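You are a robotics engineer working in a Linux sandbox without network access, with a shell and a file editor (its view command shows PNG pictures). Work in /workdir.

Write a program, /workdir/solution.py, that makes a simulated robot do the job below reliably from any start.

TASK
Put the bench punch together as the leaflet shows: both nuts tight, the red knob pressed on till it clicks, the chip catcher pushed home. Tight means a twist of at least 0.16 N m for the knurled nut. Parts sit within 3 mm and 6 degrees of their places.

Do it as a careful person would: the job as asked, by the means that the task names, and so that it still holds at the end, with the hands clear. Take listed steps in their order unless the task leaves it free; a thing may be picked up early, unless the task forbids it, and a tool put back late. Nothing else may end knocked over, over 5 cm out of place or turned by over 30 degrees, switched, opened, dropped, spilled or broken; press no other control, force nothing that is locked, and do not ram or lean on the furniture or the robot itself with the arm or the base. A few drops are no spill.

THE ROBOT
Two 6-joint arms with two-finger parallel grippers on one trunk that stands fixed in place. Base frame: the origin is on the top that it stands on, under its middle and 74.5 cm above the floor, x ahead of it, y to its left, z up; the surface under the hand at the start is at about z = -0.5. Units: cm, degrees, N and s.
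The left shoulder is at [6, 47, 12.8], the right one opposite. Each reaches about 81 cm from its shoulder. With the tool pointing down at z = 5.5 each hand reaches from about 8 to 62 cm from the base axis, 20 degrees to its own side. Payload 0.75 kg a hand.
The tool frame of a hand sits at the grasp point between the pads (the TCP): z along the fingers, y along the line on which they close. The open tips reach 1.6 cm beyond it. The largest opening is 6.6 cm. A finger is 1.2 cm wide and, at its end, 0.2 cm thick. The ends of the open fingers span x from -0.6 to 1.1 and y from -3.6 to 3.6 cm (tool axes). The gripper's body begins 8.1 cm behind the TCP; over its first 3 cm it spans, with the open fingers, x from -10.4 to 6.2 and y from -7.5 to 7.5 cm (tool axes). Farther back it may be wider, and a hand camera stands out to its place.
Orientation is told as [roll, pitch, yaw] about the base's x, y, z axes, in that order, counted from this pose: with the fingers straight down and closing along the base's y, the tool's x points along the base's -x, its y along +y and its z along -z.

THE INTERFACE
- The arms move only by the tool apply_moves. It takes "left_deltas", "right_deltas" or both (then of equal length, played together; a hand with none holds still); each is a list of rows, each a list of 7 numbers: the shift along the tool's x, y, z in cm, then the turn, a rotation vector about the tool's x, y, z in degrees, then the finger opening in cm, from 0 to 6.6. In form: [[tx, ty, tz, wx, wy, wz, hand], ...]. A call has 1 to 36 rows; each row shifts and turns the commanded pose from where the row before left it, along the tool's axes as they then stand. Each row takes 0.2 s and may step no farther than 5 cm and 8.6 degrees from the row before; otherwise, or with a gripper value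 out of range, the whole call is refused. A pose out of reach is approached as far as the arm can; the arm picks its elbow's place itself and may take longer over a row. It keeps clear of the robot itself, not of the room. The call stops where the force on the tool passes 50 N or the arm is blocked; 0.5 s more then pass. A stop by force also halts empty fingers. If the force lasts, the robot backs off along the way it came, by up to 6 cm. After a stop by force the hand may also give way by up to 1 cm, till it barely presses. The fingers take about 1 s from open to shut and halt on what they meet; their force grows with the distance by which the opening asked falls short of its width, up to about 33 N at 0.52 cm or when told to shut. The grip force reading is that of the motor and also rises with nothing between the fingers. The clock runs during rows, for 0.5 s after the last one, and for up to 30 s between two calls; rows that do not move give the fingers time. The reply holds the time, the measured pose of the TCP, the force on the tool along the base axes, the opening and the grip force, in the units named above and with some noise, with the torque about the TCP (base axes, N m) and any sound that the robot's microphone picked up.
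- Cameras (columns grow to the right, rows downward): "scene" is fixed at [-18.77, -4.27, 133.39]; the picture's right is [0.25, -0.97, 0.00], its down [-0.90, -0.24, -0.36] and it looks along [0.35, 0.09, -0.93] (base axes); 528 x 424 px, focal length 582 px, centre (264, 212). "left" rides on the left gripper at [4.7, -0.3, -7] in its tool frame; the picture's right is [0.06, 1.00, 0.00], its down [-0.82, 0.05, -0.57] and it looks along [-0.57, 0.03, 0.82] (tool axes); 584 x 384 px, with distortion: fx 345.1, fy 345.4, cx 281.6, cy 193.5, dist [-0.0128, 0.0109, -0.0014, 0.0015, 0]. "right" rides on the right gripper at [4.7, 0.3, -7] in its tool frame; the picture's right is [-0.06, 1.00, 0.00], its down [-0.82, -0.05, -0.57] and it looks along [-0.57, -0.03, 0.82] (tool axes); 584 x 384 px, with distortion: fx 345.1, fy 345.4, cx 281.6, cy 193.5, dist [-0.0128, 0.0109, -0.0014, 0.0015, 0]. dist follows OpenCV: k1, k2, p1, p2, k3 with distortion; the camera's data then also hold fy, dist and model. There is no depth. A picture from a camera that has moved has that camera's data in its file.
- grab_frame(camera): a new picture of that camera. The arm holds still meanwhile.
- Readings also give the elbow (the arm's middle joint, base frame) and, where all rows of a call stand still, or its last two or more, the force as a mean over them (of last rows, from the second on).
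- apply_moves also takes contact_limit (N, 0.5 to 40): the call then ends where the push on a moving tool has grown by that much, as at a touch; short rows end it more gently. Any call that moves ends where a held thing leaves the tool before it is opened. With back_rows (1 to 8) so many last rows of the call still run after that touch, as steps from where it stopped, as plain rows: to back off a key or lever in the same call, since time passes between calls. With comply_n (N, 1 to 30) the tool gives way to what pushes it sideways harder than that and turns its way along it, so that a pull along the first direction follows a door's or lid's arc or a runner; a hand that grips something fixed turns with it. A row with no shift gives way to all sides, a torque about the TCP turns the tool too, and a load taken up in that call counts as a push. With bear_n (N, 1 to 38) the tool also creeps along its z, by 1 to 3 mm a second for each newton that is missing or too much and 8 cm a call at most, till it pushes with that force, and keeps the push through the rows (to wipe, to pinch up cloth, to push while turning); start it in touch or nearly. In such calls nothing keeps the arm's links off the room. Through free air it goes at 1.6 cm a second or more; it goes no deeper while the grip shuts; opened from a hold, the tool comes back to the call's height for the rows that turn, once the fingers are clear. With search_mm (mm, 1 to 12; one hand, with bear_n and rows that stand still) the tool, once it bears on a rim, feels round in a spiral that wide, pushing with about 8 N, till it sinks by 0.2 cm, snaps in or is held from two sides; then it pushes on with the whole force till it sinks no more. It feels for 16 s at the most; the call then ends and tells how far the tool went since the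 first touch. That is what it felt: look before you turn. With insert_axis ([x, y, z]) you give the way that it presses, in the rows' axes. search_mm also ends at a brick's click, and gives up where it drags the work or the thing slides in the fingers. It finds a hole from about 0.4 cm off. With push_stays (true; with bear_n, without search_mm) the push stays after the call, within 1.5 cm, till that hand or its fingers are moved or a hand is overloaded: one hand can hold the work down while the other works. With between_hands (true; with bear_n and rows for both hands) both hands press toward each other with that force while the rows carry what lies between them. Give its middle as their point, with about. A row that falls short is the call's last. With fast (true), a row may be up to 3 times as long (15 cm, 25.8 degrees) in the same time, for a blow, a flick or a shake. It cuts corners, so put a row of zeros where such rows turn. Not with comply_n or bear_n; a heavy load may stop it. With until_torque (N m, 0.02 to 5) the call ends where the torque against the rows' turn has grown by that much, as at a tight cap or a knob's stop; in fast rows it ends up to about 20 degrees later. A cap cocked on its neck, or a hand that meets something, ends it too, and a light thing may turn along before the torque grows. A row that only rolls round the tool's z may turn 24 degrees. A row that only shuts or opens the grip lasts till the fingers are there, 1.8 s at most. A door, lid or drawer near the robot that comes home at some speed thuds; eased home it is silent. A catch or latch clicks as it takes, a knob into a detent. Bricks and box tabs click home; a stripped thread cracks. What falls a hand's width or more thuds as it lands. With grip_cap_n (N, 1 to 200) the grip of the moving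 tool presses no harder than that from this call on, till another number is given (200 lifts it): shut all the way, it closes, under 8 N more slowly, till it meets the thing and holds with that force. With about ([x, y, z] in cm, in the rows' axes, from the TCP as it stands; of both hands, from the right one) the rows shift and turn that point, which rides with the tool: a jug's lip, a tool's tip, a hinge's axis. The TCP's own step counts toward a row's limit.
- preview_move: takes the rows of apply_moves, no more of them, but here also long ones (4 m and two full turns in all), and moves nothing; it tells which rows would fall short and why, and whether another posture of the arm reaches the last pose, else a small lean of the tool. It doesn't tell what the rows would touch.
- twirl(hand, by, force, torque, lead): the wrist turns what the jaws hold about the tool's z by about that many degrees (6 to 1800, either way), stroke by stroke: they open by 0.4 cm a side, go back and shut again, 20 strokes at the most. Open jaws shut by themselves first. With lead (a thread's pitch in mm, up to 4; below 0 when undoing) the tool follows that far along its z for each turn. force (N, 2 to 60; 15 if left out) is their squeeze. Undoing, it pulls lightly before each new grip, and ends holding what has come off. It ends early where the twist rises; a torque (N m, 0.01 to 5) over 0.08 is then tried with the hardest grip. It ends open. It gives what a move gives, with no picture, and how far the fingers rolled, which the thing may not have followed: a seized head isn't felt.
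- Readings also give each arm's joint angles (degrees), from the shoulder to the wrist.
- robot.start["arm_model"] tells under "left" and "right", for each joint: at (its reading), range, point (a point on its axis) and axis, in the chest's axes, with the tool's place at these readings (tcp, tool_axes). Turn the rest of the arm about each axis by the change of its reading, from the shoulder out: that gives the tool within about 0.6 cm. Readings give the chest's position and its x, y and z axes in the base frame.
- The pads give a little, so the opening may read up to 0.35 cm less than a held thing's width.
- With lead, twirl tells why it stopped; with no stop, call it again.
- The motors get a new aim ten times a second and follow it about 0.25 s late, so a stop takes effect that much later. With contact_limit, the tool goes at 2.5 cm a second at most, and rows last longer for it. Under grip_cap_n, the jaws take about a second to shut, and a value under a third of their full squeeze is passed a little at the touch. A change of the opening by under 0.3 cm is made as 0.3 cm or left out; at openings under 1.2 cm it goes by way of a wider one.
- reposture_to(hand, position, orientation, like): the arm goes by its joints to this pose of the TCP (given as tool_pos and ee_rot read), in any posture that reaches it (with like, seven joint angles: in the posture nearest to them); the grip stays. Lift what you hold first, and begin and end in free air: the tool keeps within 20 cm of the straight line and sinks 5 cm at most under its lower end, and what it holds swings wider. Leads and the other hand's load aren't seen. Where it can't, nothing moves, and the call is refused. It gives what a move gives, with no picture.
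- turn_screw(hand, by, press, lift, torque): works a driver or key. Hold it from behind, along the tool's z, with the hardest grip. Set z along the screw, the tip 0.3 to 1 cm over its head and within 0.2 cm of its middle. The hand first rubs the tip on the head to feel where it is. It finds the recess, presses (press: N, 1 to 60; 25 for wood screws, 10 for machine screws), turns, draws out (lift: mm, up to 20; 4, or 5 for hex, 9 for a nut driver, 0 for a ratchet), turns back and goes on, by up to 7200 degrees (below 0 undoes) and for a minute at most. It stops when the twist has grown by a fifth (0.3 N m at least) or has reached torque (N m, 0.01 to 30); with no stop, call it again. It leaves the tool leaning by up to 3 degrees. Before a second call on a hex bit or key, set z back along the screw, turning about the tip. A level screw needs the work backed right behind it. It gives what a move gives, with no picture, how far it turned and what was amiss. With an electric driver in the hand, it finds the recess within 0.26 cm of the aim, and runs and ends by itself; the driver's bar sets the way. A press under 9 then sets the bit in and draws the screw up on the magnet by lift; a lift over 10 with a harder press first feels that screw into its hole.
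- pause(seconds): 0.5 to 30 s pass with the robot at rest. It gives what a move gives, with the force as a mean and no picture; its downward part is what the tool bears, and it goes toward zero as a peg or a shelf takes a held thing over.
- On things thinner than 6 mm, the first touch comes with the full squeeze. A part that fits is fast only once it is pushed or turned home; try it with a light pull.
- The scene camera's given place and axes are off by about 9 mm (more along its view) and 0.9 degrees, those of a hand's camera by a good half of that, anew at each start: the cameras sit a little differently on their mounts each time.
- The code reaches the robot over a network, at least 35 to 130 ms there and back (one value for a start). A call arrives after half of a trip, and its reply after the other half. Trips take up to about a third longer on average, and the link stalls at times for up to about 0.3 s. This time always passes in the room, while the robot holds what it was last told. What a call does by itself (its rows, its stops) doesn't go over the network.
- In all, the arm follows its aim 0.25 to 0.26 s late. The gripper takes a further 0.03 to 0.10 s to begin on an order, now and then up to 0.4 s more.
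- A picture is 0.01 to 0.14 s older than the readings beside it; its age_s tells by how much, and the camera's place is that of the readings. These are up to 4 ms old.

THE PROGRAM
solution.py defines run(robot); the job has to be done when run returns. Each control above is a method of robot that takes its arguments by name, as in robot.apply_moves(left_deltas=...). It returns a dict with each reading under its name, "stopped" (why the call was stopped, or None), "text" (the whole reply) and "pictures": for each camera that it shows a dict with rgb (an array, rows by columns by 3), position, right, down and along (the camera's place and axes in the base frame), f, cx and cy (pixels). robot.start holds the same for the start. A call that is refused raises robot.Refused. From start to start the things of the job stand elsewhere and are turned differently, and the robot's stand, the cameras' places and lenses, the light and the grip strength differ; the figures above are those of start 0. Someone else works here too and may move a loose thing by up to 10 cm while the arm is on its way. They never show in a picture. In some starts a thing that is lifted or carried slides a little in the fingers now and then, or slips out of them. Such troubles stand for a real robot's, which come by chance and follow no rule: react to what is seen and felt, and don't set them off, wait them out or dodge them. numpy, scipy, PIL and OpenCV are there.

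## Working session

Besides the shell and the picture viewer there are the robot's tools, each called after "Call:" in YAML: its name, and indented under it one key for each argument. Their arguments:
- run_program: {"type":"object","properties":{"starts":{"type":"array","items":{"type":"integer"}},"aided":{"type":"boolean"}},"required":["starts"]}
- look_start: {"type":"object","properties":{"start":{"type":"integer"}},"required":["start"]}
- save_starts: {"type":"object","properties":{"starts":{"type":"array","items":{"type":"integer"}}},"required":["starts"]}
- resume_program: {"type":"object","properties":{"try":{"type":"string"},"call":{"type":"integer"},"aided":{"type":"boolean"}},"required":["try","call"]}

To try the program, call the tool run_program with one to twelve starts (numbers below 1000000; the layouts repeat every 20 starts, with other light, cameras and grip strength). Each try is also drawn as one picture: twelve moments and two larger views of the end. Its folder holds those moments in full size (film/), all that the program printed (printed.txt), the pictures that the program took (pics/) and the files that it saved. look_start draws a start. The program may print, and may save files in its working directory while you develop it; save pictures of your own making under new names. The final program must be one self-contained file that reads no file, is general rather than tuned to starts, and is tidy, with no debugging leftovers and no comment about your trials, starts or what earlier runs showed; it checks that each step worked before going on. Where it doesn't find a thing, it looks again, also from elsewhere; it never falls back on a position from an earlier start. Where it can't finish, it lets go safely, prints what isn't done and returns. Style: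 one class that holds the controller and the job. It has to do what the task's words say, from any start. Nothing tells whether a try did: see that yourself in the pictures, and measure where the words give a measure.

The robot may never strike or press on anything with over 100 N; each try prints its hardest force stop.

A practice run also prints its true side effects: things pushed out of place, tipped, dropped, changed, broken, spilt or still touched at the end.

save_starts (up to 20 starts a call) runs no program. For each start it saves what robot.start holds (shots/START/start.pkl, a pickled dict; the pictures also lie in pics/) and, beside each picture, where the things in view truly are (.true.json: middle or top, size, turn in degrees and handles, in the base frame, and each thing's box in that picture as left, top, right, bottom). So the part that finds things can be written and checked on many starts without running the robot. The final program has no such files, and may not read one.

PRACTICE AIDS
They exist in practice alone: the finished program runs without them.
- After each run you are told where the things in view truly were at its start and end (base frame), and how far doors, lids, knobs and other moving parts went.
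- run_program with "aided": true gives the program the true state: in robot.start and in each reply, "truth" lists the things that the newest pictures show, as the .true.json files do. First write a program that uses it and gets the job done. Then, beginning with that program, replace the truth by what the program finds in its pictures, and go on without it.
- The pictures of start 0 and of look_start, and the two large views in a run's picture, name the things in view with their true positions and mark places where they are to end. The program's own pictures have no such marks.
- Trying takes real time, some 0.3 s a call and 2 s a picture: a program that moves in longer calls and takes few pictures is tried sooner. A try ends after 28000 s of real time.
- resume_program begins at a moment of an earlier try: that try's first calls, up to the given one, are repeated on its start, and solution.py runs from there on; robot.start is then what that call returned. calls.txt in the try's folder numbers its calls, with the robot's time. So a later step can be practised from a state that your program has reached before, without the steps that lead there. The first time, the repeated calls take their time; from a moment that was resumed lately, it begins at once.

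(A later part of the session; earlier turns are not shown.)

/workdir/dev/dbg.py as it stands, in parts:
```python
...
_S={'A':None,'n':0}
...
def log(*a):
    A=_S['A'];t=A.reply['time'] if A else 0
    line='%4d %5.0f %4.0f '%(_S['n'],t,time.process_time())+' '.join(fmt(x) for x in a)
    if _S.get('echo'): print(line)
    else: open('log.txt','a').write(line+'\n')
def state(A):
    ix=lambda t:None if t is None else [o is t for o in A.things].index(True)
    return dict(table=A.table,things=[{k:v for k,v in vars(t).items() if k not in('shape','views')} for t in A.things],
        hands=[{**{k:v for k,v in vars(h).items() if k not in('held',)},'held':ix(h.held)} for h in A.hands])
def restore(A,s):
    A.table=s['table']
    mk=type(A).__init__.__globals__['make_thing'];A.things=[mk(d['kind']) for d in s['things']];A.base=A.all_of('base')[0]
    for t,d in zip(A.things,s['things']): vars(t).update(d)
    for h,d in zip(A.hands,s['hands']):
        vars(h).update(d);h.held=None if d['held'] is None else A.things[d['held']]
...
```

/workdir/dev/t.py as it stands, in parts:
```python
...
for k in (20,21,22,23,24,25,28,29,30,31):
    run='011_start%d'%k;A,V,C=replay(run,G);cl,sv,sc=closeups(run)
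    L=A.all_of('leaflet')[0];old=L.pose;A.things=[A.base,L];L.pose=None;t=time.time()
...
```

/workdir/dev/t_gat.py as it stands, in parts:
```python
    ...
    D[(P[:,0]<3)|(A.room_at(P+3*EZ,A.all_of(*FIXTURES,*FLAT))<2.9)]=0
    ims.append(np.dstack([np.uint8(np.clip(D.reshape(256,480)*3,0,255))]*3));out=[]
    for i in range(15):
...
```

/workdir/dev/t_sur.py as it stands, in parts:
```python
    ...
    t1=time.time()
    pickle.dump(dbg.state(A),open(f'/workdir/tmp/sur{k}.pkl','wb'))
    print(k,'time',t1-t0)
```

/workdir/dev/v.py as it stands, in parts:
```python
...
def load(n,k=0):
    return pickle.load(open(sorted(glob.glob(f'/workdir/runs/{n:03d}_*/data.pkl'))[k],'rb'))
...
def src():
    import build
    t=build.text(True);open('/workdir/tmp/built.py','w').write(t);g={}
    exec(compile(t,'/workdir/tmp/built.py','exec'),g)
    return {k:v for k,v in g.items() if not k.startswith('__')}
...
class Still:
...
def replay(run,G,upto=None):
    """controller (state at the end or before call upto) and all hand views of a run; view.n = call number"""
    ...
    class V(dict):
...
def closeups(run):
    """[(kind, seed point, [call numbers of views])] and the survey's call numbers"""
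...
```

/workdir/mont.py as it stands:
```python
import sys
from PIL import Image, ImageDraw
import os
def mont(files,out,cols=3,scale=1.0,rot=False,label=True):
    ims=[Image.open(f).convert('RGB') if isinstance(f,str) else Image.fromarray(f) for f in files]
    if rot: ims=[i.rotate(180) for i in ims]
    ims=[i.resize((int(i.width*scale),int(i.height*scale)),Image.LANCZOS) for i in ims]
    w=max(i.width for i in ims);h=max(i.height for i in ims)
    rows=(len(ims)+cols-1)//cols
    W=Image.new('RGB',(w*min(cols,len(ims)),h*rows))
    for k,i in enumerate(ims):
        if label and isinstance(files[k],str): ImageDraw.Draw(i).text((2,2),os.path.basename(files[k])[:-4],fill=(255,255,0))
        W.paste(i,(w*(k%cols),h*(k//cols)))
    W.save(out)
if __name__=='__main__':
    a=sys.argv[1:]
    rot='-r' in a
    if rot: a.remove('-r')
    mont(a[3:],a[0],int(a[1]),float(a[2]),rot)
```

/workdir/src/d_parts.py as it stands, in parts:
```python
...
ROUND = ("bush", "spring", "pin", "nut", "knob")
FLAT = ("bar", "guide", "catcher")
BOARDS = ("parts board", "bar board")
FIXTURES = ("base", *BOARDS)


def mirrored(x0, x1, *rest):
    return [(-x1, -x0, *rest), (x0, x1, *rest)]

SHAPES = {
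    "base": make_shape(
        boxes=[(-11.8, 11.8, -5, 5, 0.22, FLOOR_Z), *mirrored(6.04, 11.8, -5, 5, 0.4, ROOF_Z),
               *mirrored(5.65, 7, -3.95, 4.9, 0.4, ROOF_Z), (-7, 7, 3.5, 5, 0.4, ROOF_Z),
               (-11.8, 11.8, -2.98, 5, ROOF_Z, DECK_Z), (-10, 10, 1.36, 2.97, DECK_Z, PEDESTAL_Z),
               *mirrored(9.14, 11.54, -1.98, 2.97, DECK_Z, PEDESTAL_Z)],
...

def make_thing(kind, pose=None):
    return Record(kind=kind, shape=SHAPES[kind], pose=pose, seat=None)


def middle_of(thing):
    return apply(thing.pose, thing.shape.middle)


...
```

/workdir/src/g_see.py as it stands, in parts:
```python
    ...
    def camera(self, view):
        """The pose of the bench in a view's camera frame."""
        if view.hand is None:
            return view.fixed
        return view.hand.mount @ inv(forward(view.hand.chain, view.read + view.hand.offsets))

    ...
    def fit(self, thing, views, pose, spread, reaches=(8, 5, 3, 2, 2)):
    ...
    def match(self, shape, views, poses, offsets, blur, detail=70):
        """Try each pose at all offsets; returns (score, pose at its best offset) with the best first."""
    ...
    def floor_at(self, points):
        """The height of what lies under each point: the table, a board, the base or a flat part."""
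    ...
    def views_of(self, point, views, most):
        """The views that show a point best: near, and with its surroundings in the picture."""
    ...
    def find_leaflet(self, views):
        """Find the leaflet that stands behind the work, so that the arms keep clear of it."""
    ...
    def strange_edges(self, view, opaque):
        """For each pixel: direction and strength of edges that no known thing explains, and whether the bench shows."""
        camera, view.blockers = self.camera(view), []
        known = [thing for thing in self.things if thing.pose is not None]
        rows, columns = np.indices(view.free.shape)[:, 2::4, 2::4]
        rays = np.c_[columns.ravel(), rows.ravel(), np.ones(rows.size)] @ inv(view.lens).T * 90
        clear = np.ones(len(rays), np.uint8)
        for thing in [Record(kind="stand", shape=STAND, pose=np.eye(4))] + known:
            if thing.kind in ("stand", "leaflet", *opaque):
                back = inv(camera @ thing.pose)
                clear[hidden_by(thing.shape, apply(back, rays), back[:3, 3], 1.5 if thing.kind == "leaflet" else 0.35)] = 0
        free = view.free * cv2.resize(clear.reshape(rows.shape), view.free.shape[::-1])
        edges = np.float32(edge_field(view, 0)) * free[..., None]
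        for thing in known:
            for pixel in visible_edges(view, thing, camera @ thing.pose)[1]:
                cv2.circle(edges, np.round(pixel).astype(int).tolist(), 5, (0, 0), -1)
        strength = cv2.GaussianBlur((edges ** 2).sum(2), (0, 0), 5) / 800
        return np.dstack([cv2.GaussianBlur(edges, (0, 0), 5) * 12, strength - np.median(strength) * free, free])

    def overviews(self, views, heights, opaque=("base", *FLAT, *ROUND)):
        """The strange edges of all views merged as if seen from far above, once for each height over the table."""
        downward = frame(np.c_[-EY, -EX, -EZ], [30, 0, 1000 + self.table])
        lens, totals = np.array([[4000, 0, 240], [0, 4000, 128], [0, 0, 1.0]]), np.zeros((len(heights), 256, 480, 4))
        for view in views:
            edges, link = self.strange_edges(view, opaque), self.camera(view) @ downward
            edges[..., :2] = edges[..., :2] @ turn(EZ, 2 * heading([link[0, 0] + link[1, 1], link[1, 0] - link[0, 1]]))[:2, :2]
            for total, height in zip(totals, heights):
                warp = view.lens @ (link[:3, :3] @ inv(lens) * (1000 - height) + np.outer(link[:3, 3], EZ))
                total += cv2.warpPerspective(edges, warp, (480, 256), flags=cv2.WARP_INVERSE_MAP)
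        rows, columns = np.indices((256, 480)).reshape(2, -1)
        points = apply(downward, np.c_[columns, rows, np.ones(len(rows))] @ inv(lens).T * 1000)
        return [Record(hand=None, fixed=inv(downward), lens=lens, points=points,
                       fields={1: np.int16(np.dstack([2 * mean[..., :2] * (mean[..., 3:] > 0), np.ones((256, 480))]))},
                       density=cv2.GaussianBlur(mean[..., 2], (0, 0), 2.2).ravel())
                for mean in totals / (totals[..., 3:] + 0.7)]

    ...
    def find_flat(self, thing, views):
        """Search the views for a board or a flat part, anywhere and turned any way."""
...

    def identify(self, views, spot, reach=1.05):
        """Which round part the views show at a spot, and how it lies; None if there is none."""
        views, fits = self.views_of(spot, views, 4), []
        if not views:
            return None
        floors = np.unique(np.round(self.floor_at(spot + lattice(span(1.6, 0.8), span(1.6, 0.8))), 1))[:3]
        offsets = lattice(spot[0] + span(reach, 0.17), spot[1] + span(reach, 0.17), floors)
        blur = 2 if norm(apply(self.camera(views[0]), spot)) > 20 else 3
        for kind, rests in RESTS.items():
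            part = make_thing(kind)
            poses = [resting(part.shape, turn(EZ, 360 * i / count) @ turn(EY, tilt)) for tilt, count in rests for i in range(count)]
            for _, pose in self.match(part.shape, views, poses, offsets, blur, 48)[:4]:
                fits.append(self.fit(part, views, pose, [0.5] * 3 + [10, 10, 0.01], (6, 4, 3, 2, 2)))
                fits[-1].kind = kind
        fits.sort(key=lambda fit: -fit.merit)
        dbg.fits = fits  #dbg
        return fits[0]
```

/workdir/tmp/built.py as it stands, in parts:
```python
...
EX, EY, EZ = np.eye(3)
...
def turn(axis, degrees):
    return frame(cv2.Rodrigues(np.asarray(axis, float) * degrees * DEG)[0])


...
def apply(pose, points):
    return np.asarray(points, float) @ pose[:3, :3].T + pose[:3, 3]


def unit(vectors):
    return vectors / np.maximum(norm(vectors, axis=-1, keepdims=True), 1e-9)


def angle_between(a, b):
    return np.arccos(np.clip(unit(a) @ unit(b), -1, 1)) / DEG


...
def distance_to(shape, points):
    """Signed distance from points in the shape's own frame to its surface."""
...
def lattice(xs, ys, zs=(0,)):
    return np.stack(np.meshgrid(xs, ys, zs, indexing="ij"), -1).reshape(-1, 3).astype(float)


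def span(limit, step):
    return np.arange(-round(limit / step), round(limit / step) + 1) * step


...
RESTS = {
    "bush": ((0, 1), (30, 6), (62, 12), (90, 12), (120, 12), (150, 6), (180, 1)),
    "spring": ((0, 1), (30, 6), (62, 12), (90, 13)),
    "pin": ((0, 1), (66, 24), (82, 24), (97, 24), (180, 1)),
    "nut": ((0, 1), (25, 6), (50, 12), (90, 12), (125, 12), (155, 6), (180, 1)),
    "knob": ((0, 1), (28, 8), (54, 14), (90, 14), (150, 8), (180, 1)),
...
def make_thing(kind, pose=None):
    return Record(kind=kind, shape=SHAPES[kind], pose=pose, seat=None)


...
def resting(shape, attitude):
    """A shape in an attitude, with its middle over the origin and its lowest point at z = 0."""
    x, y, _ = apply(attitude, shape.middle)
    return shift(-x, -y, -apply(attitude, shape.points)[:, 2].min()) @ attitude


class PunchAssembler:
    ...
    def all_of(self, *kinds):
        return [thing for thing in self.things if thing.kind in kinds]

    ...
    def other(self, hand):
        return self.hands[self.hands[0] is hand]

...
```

View /workdir/tmp/a.png

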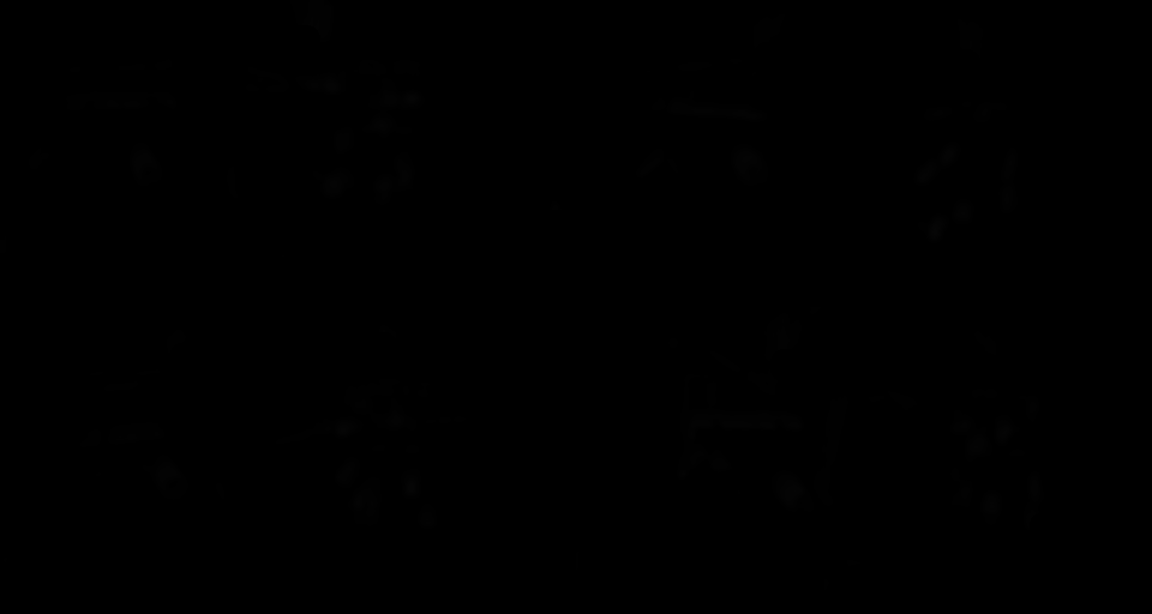

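```bash
cd /workdir && python3 - <<'E'
s=open('src/g_see.py').read()
s=s.replace('''        strength = cv2.GaussianBlur((edges ** 2).sum(2), (0, 0), 5) / 800
        return np.dstack([cv2.GaussianBlur(edges, (0, 0), 5) * 12, strength - np.median(strength) * free, free])
''','''        strength = norm(edges, axis=2, keepdims=True)
        spread = cv2.GaussianBlur(np.dstack([edges, strength]) * strength ** 2 / 1e4, (0, 0), 9)
        curl = spread[..., 2] - norm(spread[..., :2], axis=2)
        return np.dstack([cv2.GaussianBlur(edges, (0, 0), 5) * 12, (curl - np.median(curl)) * free, free])
''').replace("direction and strength of edges","direction and curl of the edges").replace("(0, 0), 2.2).ravel()","(0, 0), 1.5).ravel()")
old=s[s.index("    def identify"):]
new='''    def identify(self, views, spot, reach=1.05):
        """The best fit of any round part, lying in any way, to what the views show at a spot."""
        views, fits = self.views_of(spot, views, 4), []
        if not views:
            return None
        floors = np.unique(np.round(self.floor_at(spot + lattice(span(1.6, 0.8), span(1.6, 0.8))), 1))[:3]
        blur = 2 if norm(apply(self.camera(views[0]), spot)) > 20 else 3
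        for kind, rests in RESTS.items():
            part, steps = make_thing(kind), span(reach, 0.17) * (1.8 if kind == "knob" else 1)
            offsets = lattice(spot[0] + steps, spot[1] + steps, floors)
            poses = [resting(part.shape, turn(EZ, 360 * i / count) @ turn(EY, tilt)) for tilt, count in rests for i in range(count)]
            for _, pose in self.match(part.shape, views, poses, offsets, blur, 48)[:4]:
                fits.append(self.fit(part, views, pose, [0.5] * 3 + [10, 10, 0.01], (6, 4, 3, 2, 2)))
                fits[-1].kind = kind
                fits[-1].merit *= 1.4 if kind == "spring" else 1
        fits.sort(key=lambda fit: -fit.merit)
        dbg.fits = fits  #dbg
        return fits[0]
'''
s=s.replace(old,new)
open('src/g_see.py','w').write(s)
E
cd dev; sed -i 's/D.reshape(256,480)\*3/D.reshape(256,480)*40/; s/%.0f:%s/%.1f:%s/' t_gat.py
export OPENBLAS_NUM_THREADS=1; (python3 t_gat.py 20 21 22 23 24 > /tmp/o1.txt 2>&1 & python3 t_gat.py 25 28 29 30 31 > /tmp/o2.txt 2>&1; wait); cat /tmp/o1.txt /tmp/o2.txt
```

```text
20 20s 10.5:spring33/0.79 7.1:spring19/0.70 7.1:nut34/0.90 6.6:bush31/0.92 6.3:pin27/0.80 5.3:pin40/0.90 5.0:--1/0.37 4.9:bush27/0.91 4.1:-8/0.57 4.0:--1/0.37 3.6:-2/0.43 3.6:nut29/0.82 3.2:--6/0.31 3.2:--4/0.34 3.0:--1/0.38
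21 20s 10.4:spring32/0.77 9.7:spring35/0.79 7.2:spring11/0.52(bush 1) 5.0:nut31/0.88 5.0:nut33/0.88 4.9:-4/0.56 4.6:pin29/0.86 4.5:--0/0.39 4.4:-5/0.47 3.7:bush22/0.91 3.5:pin22/0.76 3.5:-2/0.45 3.4:-2/0.52 3.3:--0/0.40 3.3:-5/0.47
22 20s 9.6:bush31/0.85 9.6:spring34/0.83 7.0:spring29/0.83 5.5:pin29/0.85 5.1:nut33/0.89 4.5:-3/0.44 4.4:pin39/0.88 3.8:-3/0.44 3.7:bush31/0.93 3.5:--7/0.29 3.3:nut26/0.74 3.2:-7/0.62 3.2:--6/0.23 3.0:--0/0.39 2.7:knob38/0.92
23 19s 10.4:spring30/0.84 5.9:spring32/0.78 5.9:bush31/0.89 5.8:bush29/0.89 5.3:nut34/0.90 4.8:--1/0.35 4.7:knob35/0.94 4.3:spring11/0.60(bush 1) 4.0:-4/0.68 3.8:-4/0.49 3.8:pin17/0.69(spring 7) 3.6:nut31/0.79 3.5:pin33/0.86 3.2:-9/0.60 3.0:--1/0.35
24 18s 11.4:spring34/0.83 9.6:spring27/0.79 7.4:spring17/0.60(spring 2) 5.8:--3/0.23 4.7:knob30/0.85 4.6:nut34/0.89 4.6:pin23/0.78 4.4:pin30/0.82 4.3:-3/0.55 4.0:bush28/0.89 3.9:nut26/0.78 3.8:bush31/0.93 3.3:-1/0.44 3.1:-3/0.48 2.9:-5/0.48
25 21s 12.0:spring37/0.80 10.6:bush36/0.88 9.1:spring42/0.86 7.5:-3/0.44 7.0:spring13/0.56 7.0:nut36/0.93 6.7:-8/0.52 6.3:bush33/0.93 6.3:nut37/0.83 5.5:-7/0.48 5.4:-7/0.64 5.2:pin37/0.90 5.1:-6/0.58 4.6:-3/0.51 4.6:-8/0.50
28 19s 9.7:spring26/0.68 6.8:pin28/0.82(pin 3) 6.2:bush24/0.94 6.2:nut18/0.84 5.8:pin31/0.81 5.7:nut23/0.89 5.0:spring28/0.72 4.6:-7/0.49 4.6:-6/0.48 4.3:bush29/0.93 4.0:-5/0.49 3.8:-8/0.64 3.8:-2/0.44 3.8:-3/0.43 3.7:-3/0.46
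29 20s 10.6:spring27/0.70 8.7:spring33/0.81 6.4:pin31/0.80(pin 3) 4.6:bush24/0.81 4.4:nut14/0.61 4.2:bush28/0.88 4.1:pin30/0.78 3.9:--1/0.34 3.9:nut31/0.86 3.8:--3/0.34 3.8:--1/0.37 3.4:-2/0.46 2.9:--1/0.35 2.9:-5/0.55 2.7:knob38/0.91
30 18s 11.9:spring36/0.80 8.4:bush35/0.85 6.4:nut37/0.95 5.9:spring27/0.79 5.6:spring14/0.60 5.3:bush29/0.89 4.4:pin11/0.74 4.2:nut35/0.84 4.0:knob31/0.86 3.8:-2/0.45 3.7:pin30/0.82 2.7:-5/0.51 2.7:-3/0.44 2.5:-9/0.71 2.4:-7/0.58
31 18s 11.3:spring28/0.72 8.4:spring42/0.86 7.8:spring16/0.70 4.7:pin35/0.83 4.6:bush32/0.92 3.8:nut31/0.88 3.7:-3/0.47 3.5:bush12/0.62(nut 0) 3.4:bush31/0.93 3.3:knob45/0.90 3.1:pin25/0.85 3.0:-6/0.89 2.9:-5/0.67 2.9:-6/0.49 2.5:--4/0.21
```

View /workdir/tmp/a.png

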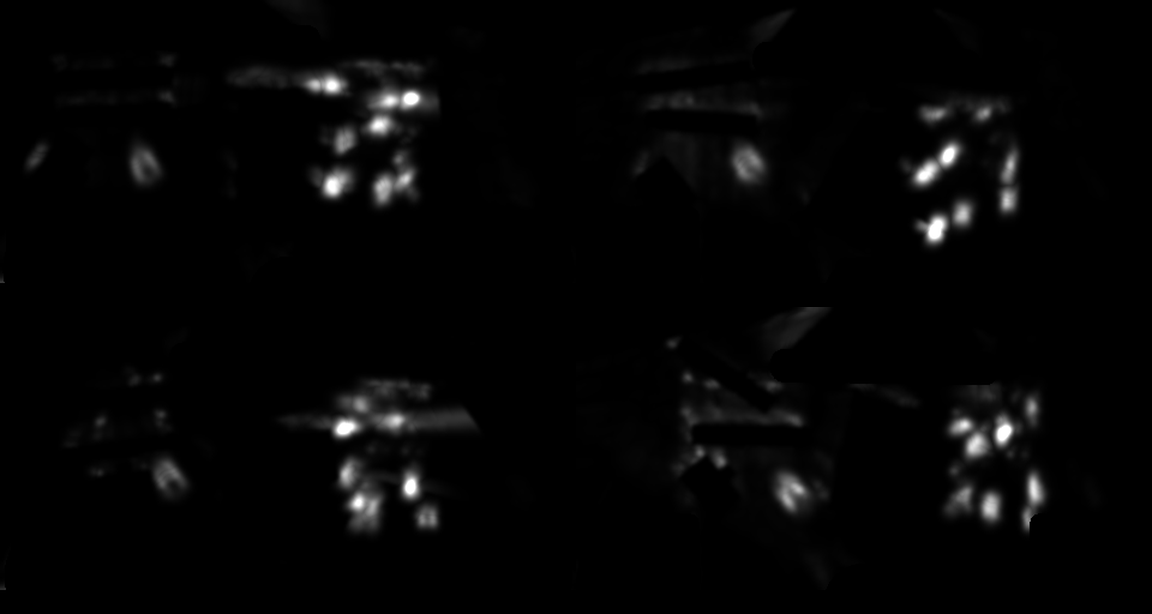

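```bash
cd /workdir && python3 - <<'E'
s=open('src/g_see.py').read()
s=s.replace('''        clear = np.ones(len(rays), np.uint8)
''','''        clear = np.uint8(apply(inv(camera), unit(rays) * 46)[:, 2] < self.table)
''')
s=s.replace("spot, reach=1.05)","spot)").replace("span(reach, 0.17) * (1.8 if","span(1.6, 0.2) * (1.5 if")
s=s.replace('opaque=("base", *FLAT, *ROUND)','opaque=SOLID')
s+='''
    def gather(self, views, opaque=SOLID):
        """Add to the known things the round parts that the views show where edges curl for no known reason."""
        tried = [np.zeros(3)]
        for _ in range(4):
            overviews = self.overviews(views, (0.8, 1.8, 3.0) if opaque is SOLID else (1.8, 4.0, 6.5), opaque)
            points, density = overviews[0].points, np.max([overview.density for overview in overviews], axis=0)
            density *= (points[:, 0] > 1) & (cdist(points, tried).min(1) > 1.3)
            for _ in range(7):
                if density.max() < 1.2 or sum(part.merit > SURE for part in self.all_of(*ROUND)) >= ROUND_PARTS:
                    return
                tried.append(points[density.argmax()])
                found = self.identify(views, np.r_[tried[-1][:2], self.floor_at(tried[-1][None]) + 1])
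                log("spot", density.max(), tried[-1][:2], found and (found.kind, round(found.merit), round(float(found.share), 2)))  #dbg
                density *= norm(points - tried[-1], axis=1) > 3.2
                if found and found.merit > SURE / 2:
                    self.note(make_thing(found.kind, found.pose, found.merit))

    def note(self, part):
        """Keep a newly seen round part in mind; of two that would fill the same room, the surer one stays."""
        rivals = [other for other in self.all_of(*ROUND) if other.pose is not None and other is not part
                  and distance_to(other.shape, apply(inv(other.pose) @ part.pose, part.shape.points)).min() < -0.1]
        if all(rival.merit < part.merit for rival in rivals):
            self.forget(part, *rivals)
            self.things.append(part)

    def forget(self, *parts):
        self.things = [thing for thing in self.things if not any(thing is part for part in parts)]
'''
open('src/g_see.py','w').write(s)
s=open('src/d_parts.py').read()
s=s.replace('FIXTURES = ("base", *BOARDS)\n','FIXTURES = ("base", *BOARDS)\nSOLID = ("base", *FLAT, *ROUND)\nROUND_PARTS = 9\nSURE = 18                                                     # merit of a fit that leaves no doubt\n')
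s=s.replace('''def make_thing(kind, pose=None):
    return Record(kind=kind, shape=SHAPES[kind], pose=pose, seat=None)''','''def make_thing(kind, pose=None, merit=0):
    return Record(kind=kind, shape=SHAPES[kind], pose=pose, merit=merit, seat=None)''')
open('src/d_parts.py','w').write(s)
E
cd dev; cat > t_gat.py <<'E'
from v import *
import dbg,time,json
G=src();globals().update(G);ims=[]
for k in map(int,sys.argv[1:]):
    run='011_start%d'%k;A,V,C=replay(run,G);cl,sv,sc=closeups(run);views=[V[n] for n in sv[6:15]+sv[21:]]
    true=[(t.kind,t.pose[:2,3]) for t in A.things if t.kind in ROUND and t.pose is not None]
    dbg.restore(A,pickle.load(open(f'/workdir/tmp/sur{k}.pkl','rb')));dbg._S['echo']=False
    A.find_leaflet([V[n] for n in sv[:6]])
    for t in A.all_of(*FLAT):
        if t.pose is None: A.find_flat(t,views)
    t0=time.time();A.gather(views);out=[]
    for t in A.all_of(*ROUND):
        d,kind=min((norm(p-middle_of(t)[:2]),kk) for kk,p in true)
        out.append('%s%.0f/t%.0f%s'%(t.kind,t.merit,angle_between(t.pose[:3,2],EZ),'' if (d<2 and kind==t.kind) else '(%s %.0f)'%(kind,d)))
    print(k,'%.0fs'%(time.time()-t0),' '.join(sorted(out)))
    pickle.dump(dbg.state(A),open(f'/workdir/tmp/all{k}.pkl','wb'))
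E
export OPENBLAS_NUM_THREADS=1; (python3 t_gat.py 20 21 22 23 24 > /tmp/o1.txt 2>&1 & python3 t_gat.py 25 28 29 30 31 > /tmp/o2.txt 2>&1; wait); cat /tmp/o1.txt /tmp/o2.txt
```

```text
20 21s bush28/t1 bush31/t5 knob33/t1 nut29/t50 nut33/t2 pin27/t0 pin40/t0 spring18/t7 spring34/t1
21 17s bush22/t3 knob25/t2 knob39/t2 nut31/t1 nut32/t2 pin22/t0 pin29/t0 spring10/t63(bush 1) spring32/t90 spring35/t1
22 14s bush31/t0 bush31/t90 knob38/t1 nut26/t44 nut34/t12 pin30/t0 pin39/t0 spring29/t1 spring34/t1
23 16s bush29/t1 bush31/t1 knob24/t2 knob35/t1 nut31/t44 nut34/t1 pin18/t1(spring 7) pin33/t0 spring30/t2 spring32/t1
24 15s bush28/t1 bush31/t1 knob15/t1 knob29/t2 nut25/t50 nut33/t1 pin23/t0 pin30/t0 spring27/t2 spring35/t2
25 18s bush33/t0 bush36/t90 knob40/t1 nut36/t1 nut37/t90 pin24/t0 pin38/t0 spring37/t2 spring42/t2
28 13s bush24/t1 bush29/t1 knob43/t1 nut18/t0 nut23/t1 pin28/t180(pin 3) pin32/t0 spring26/t1 spring28/t1
29 19s bush23/t1 bush28/t2 knob12/t2 knob38/t1 nut31/t2 pin30/t0 pin31/t179(pin 3) spring15/t79(nut 1) spring28/t89 spring32/t1
30 19s bush29/t0 bush35/t179 knob14/t2 knob32/t1 nut34/t38 nut37/t1 pin12/t0 pin29/t0 spring28/t2 spring36/t90
31 17s bush32/t2 bush32/t3 knob44/t1 nut24/t43 nut31/t1 pin25/t0 pin35/t0 spring13/t37 spring27/t93 spring42/t1
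```

```bash
cd /workdir && ls runs; for d in runs/009_*; do echo $d; awk '/ plan /{printf "%s:",$5; n=0} / peck /{n++} /PLACED/{printf "%d ",n} /FAILED/{printf "F"} END{print ""}' $d/log.txt; done; grep -h -B2 -A4 "search" runs/00[89]_*/log.txt | cut -c1-330 | head -30; sed -n 19,50p runs/010_start27/log.txt | cut -c1-220 | grep -v "sneak "
```

```text
002_start0
003_start0
004_start0
005_start0
005_start2
006_start0
007_start1
008_start1
009_start0
009_start13
009_start15
009_start19
009_start27
009_start7
010_start27
011_start20
011_start21
011_start22
011_start23
011_start24
011_start25
011_start28
011_start29
011_start30
011_start31
012_start0
runs/009_start0
bush:5 bush:15 guide:1 spring:5 spring:F12 pin:1 pin:
runs/009_start13
bush:3 bush:5 guide:
runs/009_start15
bush:4 bush:5 guide:1 spring:2 spring:5 pin:3 pin:2 bar:1 
runs/009_start19
bush:1 bush:5 guide:
runs/009_start27
bush:7 bush:6 guide:3 spring:1 spring:5 pin:1 pin:1 bar:4 
runs/009_start7
bush:1 bush:6 guide:8 spring:8 spring:F12 pin:3 pin:2 bar:3 
  42    96    6     0.25 [0.33 0.05 0.28] [-0.17 -0.15 0.09] [4.70 6.70 -0.70]
  43    96    6   >> apply_moves stopped in row 3 (right hand): it sank and bears again, or is held from two sides; the commanded pose is now the measured one right joints allow a turn about the tool's z of: [110.0, -230.0] / the right tool went since the first touch: [-0.53, -0.05, -0.82] / stopped in row 3 (right hand): it san
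  43   108    6     search [-0.14 0.09 -0.79] [0.88 -1.83 -1.32] [1.60 3.00 3.30]
  44   109    6     after [-0.14 0.10 -0.79] [0.88 -1.83 -1.32] [1.40 2.90 2.90]
  45   109    6 in hand bush 0.78 53.24 [-0.02 -0.00 -0.04 0.58 2.15 -0.00]
  45   109    6 gauge 0.81 171.58 [-0.08 0.01 0.08 0.20 0.01 0.02]
  45   109    6     seen [-0.15 0.12 -0.79] [0.41 0.18 -1.30] [1.40 2.90 2.90]
 340   488    2 gripped knob 4.21 4.36 33.00
 342   490    2 in hand knob 0.91 70.00 [-0.03 0.06 -0.09 0.22 -1.69 0.00]
 344   495    3 in hand knob 0.97 72.89 [0.03 0.02 -0.05 1.00 1.24 0.01]
 344   495    3 gauge 0.80 154.30 [-0.04 -0.09 0.04 -0.09 0.08 -0.01]
 348   502    3     sneaked [-0.06 0.02 0.71 -0.02 0.13 0.12] [0.70 -1.70 0.80] [0.20 -0.01 0.31 -0.19 -0.18 -0.10]
 352   508    3     sneaked [0.01 -0.01 1.06 -0.12 0.32 0.06] [0.40 -1.50 2.60] [0.28 0.01 1.12 -0.09 -0.77 -0.15]
 356   515    3     sneaked [-0.10 -0.02 1.20 0.08 0.12 -0.13] [-2.70 3.30 0.40] [0.37 0.33 0.07 -0.33 -0.09 -0.11]
 357   515    3 truth [('base', [([0.22, -0.02, 5.94], 0)]), ('bar', [([0.32, -0.03, 10.54], 0)]), ('knob', [([0.42, -0.04, 13.04], 1)])]
 358   518    3     down [0.11 -0.01 0.37 -0.32 0.11 0.14] [0.00 -3.60 5.30] [0.22 0.02 0.80 -0.15 -0.60 -0.15]
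 359   518    3 truth [('base', [([0.22, -0.02, 5.94], 0)]), ('bar', [([0.33, 0.07, 10.54], 0)]), ('knob', [([0.23, 0.18, 12.14], 0)])]
 360   520    3     bear 8 [0.11 -0.01 0.36 -0.31 -0.09 0.16] [1.90 -5.80 11.50] [0.23 0.18 0.50 -0.18 -0.27 -0.12]
 361   520    3 truth [('base', [([0.22, -0.02, 5.94], 0)]), ('bar', [([0.23, 0.08, 10.54], 0)]), ('knob', [([0.23, 0.18, 12.14], 0)])]
 362   521    3     bear 16 [0.14 -0.01 0.34 -0.39 -0.79 0.12] [-0.90 -0.10 16.70] [0.22 0.79 -0.54 -0.17 0.88 -0.15]
 363   521    3 truth [('base', [([0.22, -0.02, 5.94], 0)]), ('bar', [([0.23, 0.08, 10.54], 0)]), ('knob', [([0.23, 0.18, 12.14], 0)])]
 364   523    3     bear 24 [0.18 -0.01 0.32 -0.48 -1.60 0.09] [-1.90 2.40 25.90] [0.22 1.42 -1.63 -0.17 2.16 -0.16]
 365   523    3 truth [('base', [([0.22, -0.02, 5.94], 0)]), ('bar', [([0.23, 0.08, 10.54], 0)]), ('knob', [([0.23, 0.18, 12.14], 0)])]
 366   523    3   >> apply_moves None heard: snap
 366   524    3     bear 32 [0.31 0.04 -0.08 -0.56 -2.41 0.09] [-3.00 4.20 30.40] [0.15 1.78 -3.02 -0.17 4.00 -0.21]
 367   524    3 truth [('base', [([0.22, -0.02, 5.94], 0)]), ('bar', [([0.23, 0.08, 10.54], 1)]), ('knob', [([0.23, 0.08, 12.04], 2)])]
 370   527    3 truth [('base', [([0.22, -0.02, 5.94], 0)]), ('bar', [([0.23, 0.08, 10.54], 0)]), ('knob', [([0.23, 0.08, 12.04], 0)])]
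```

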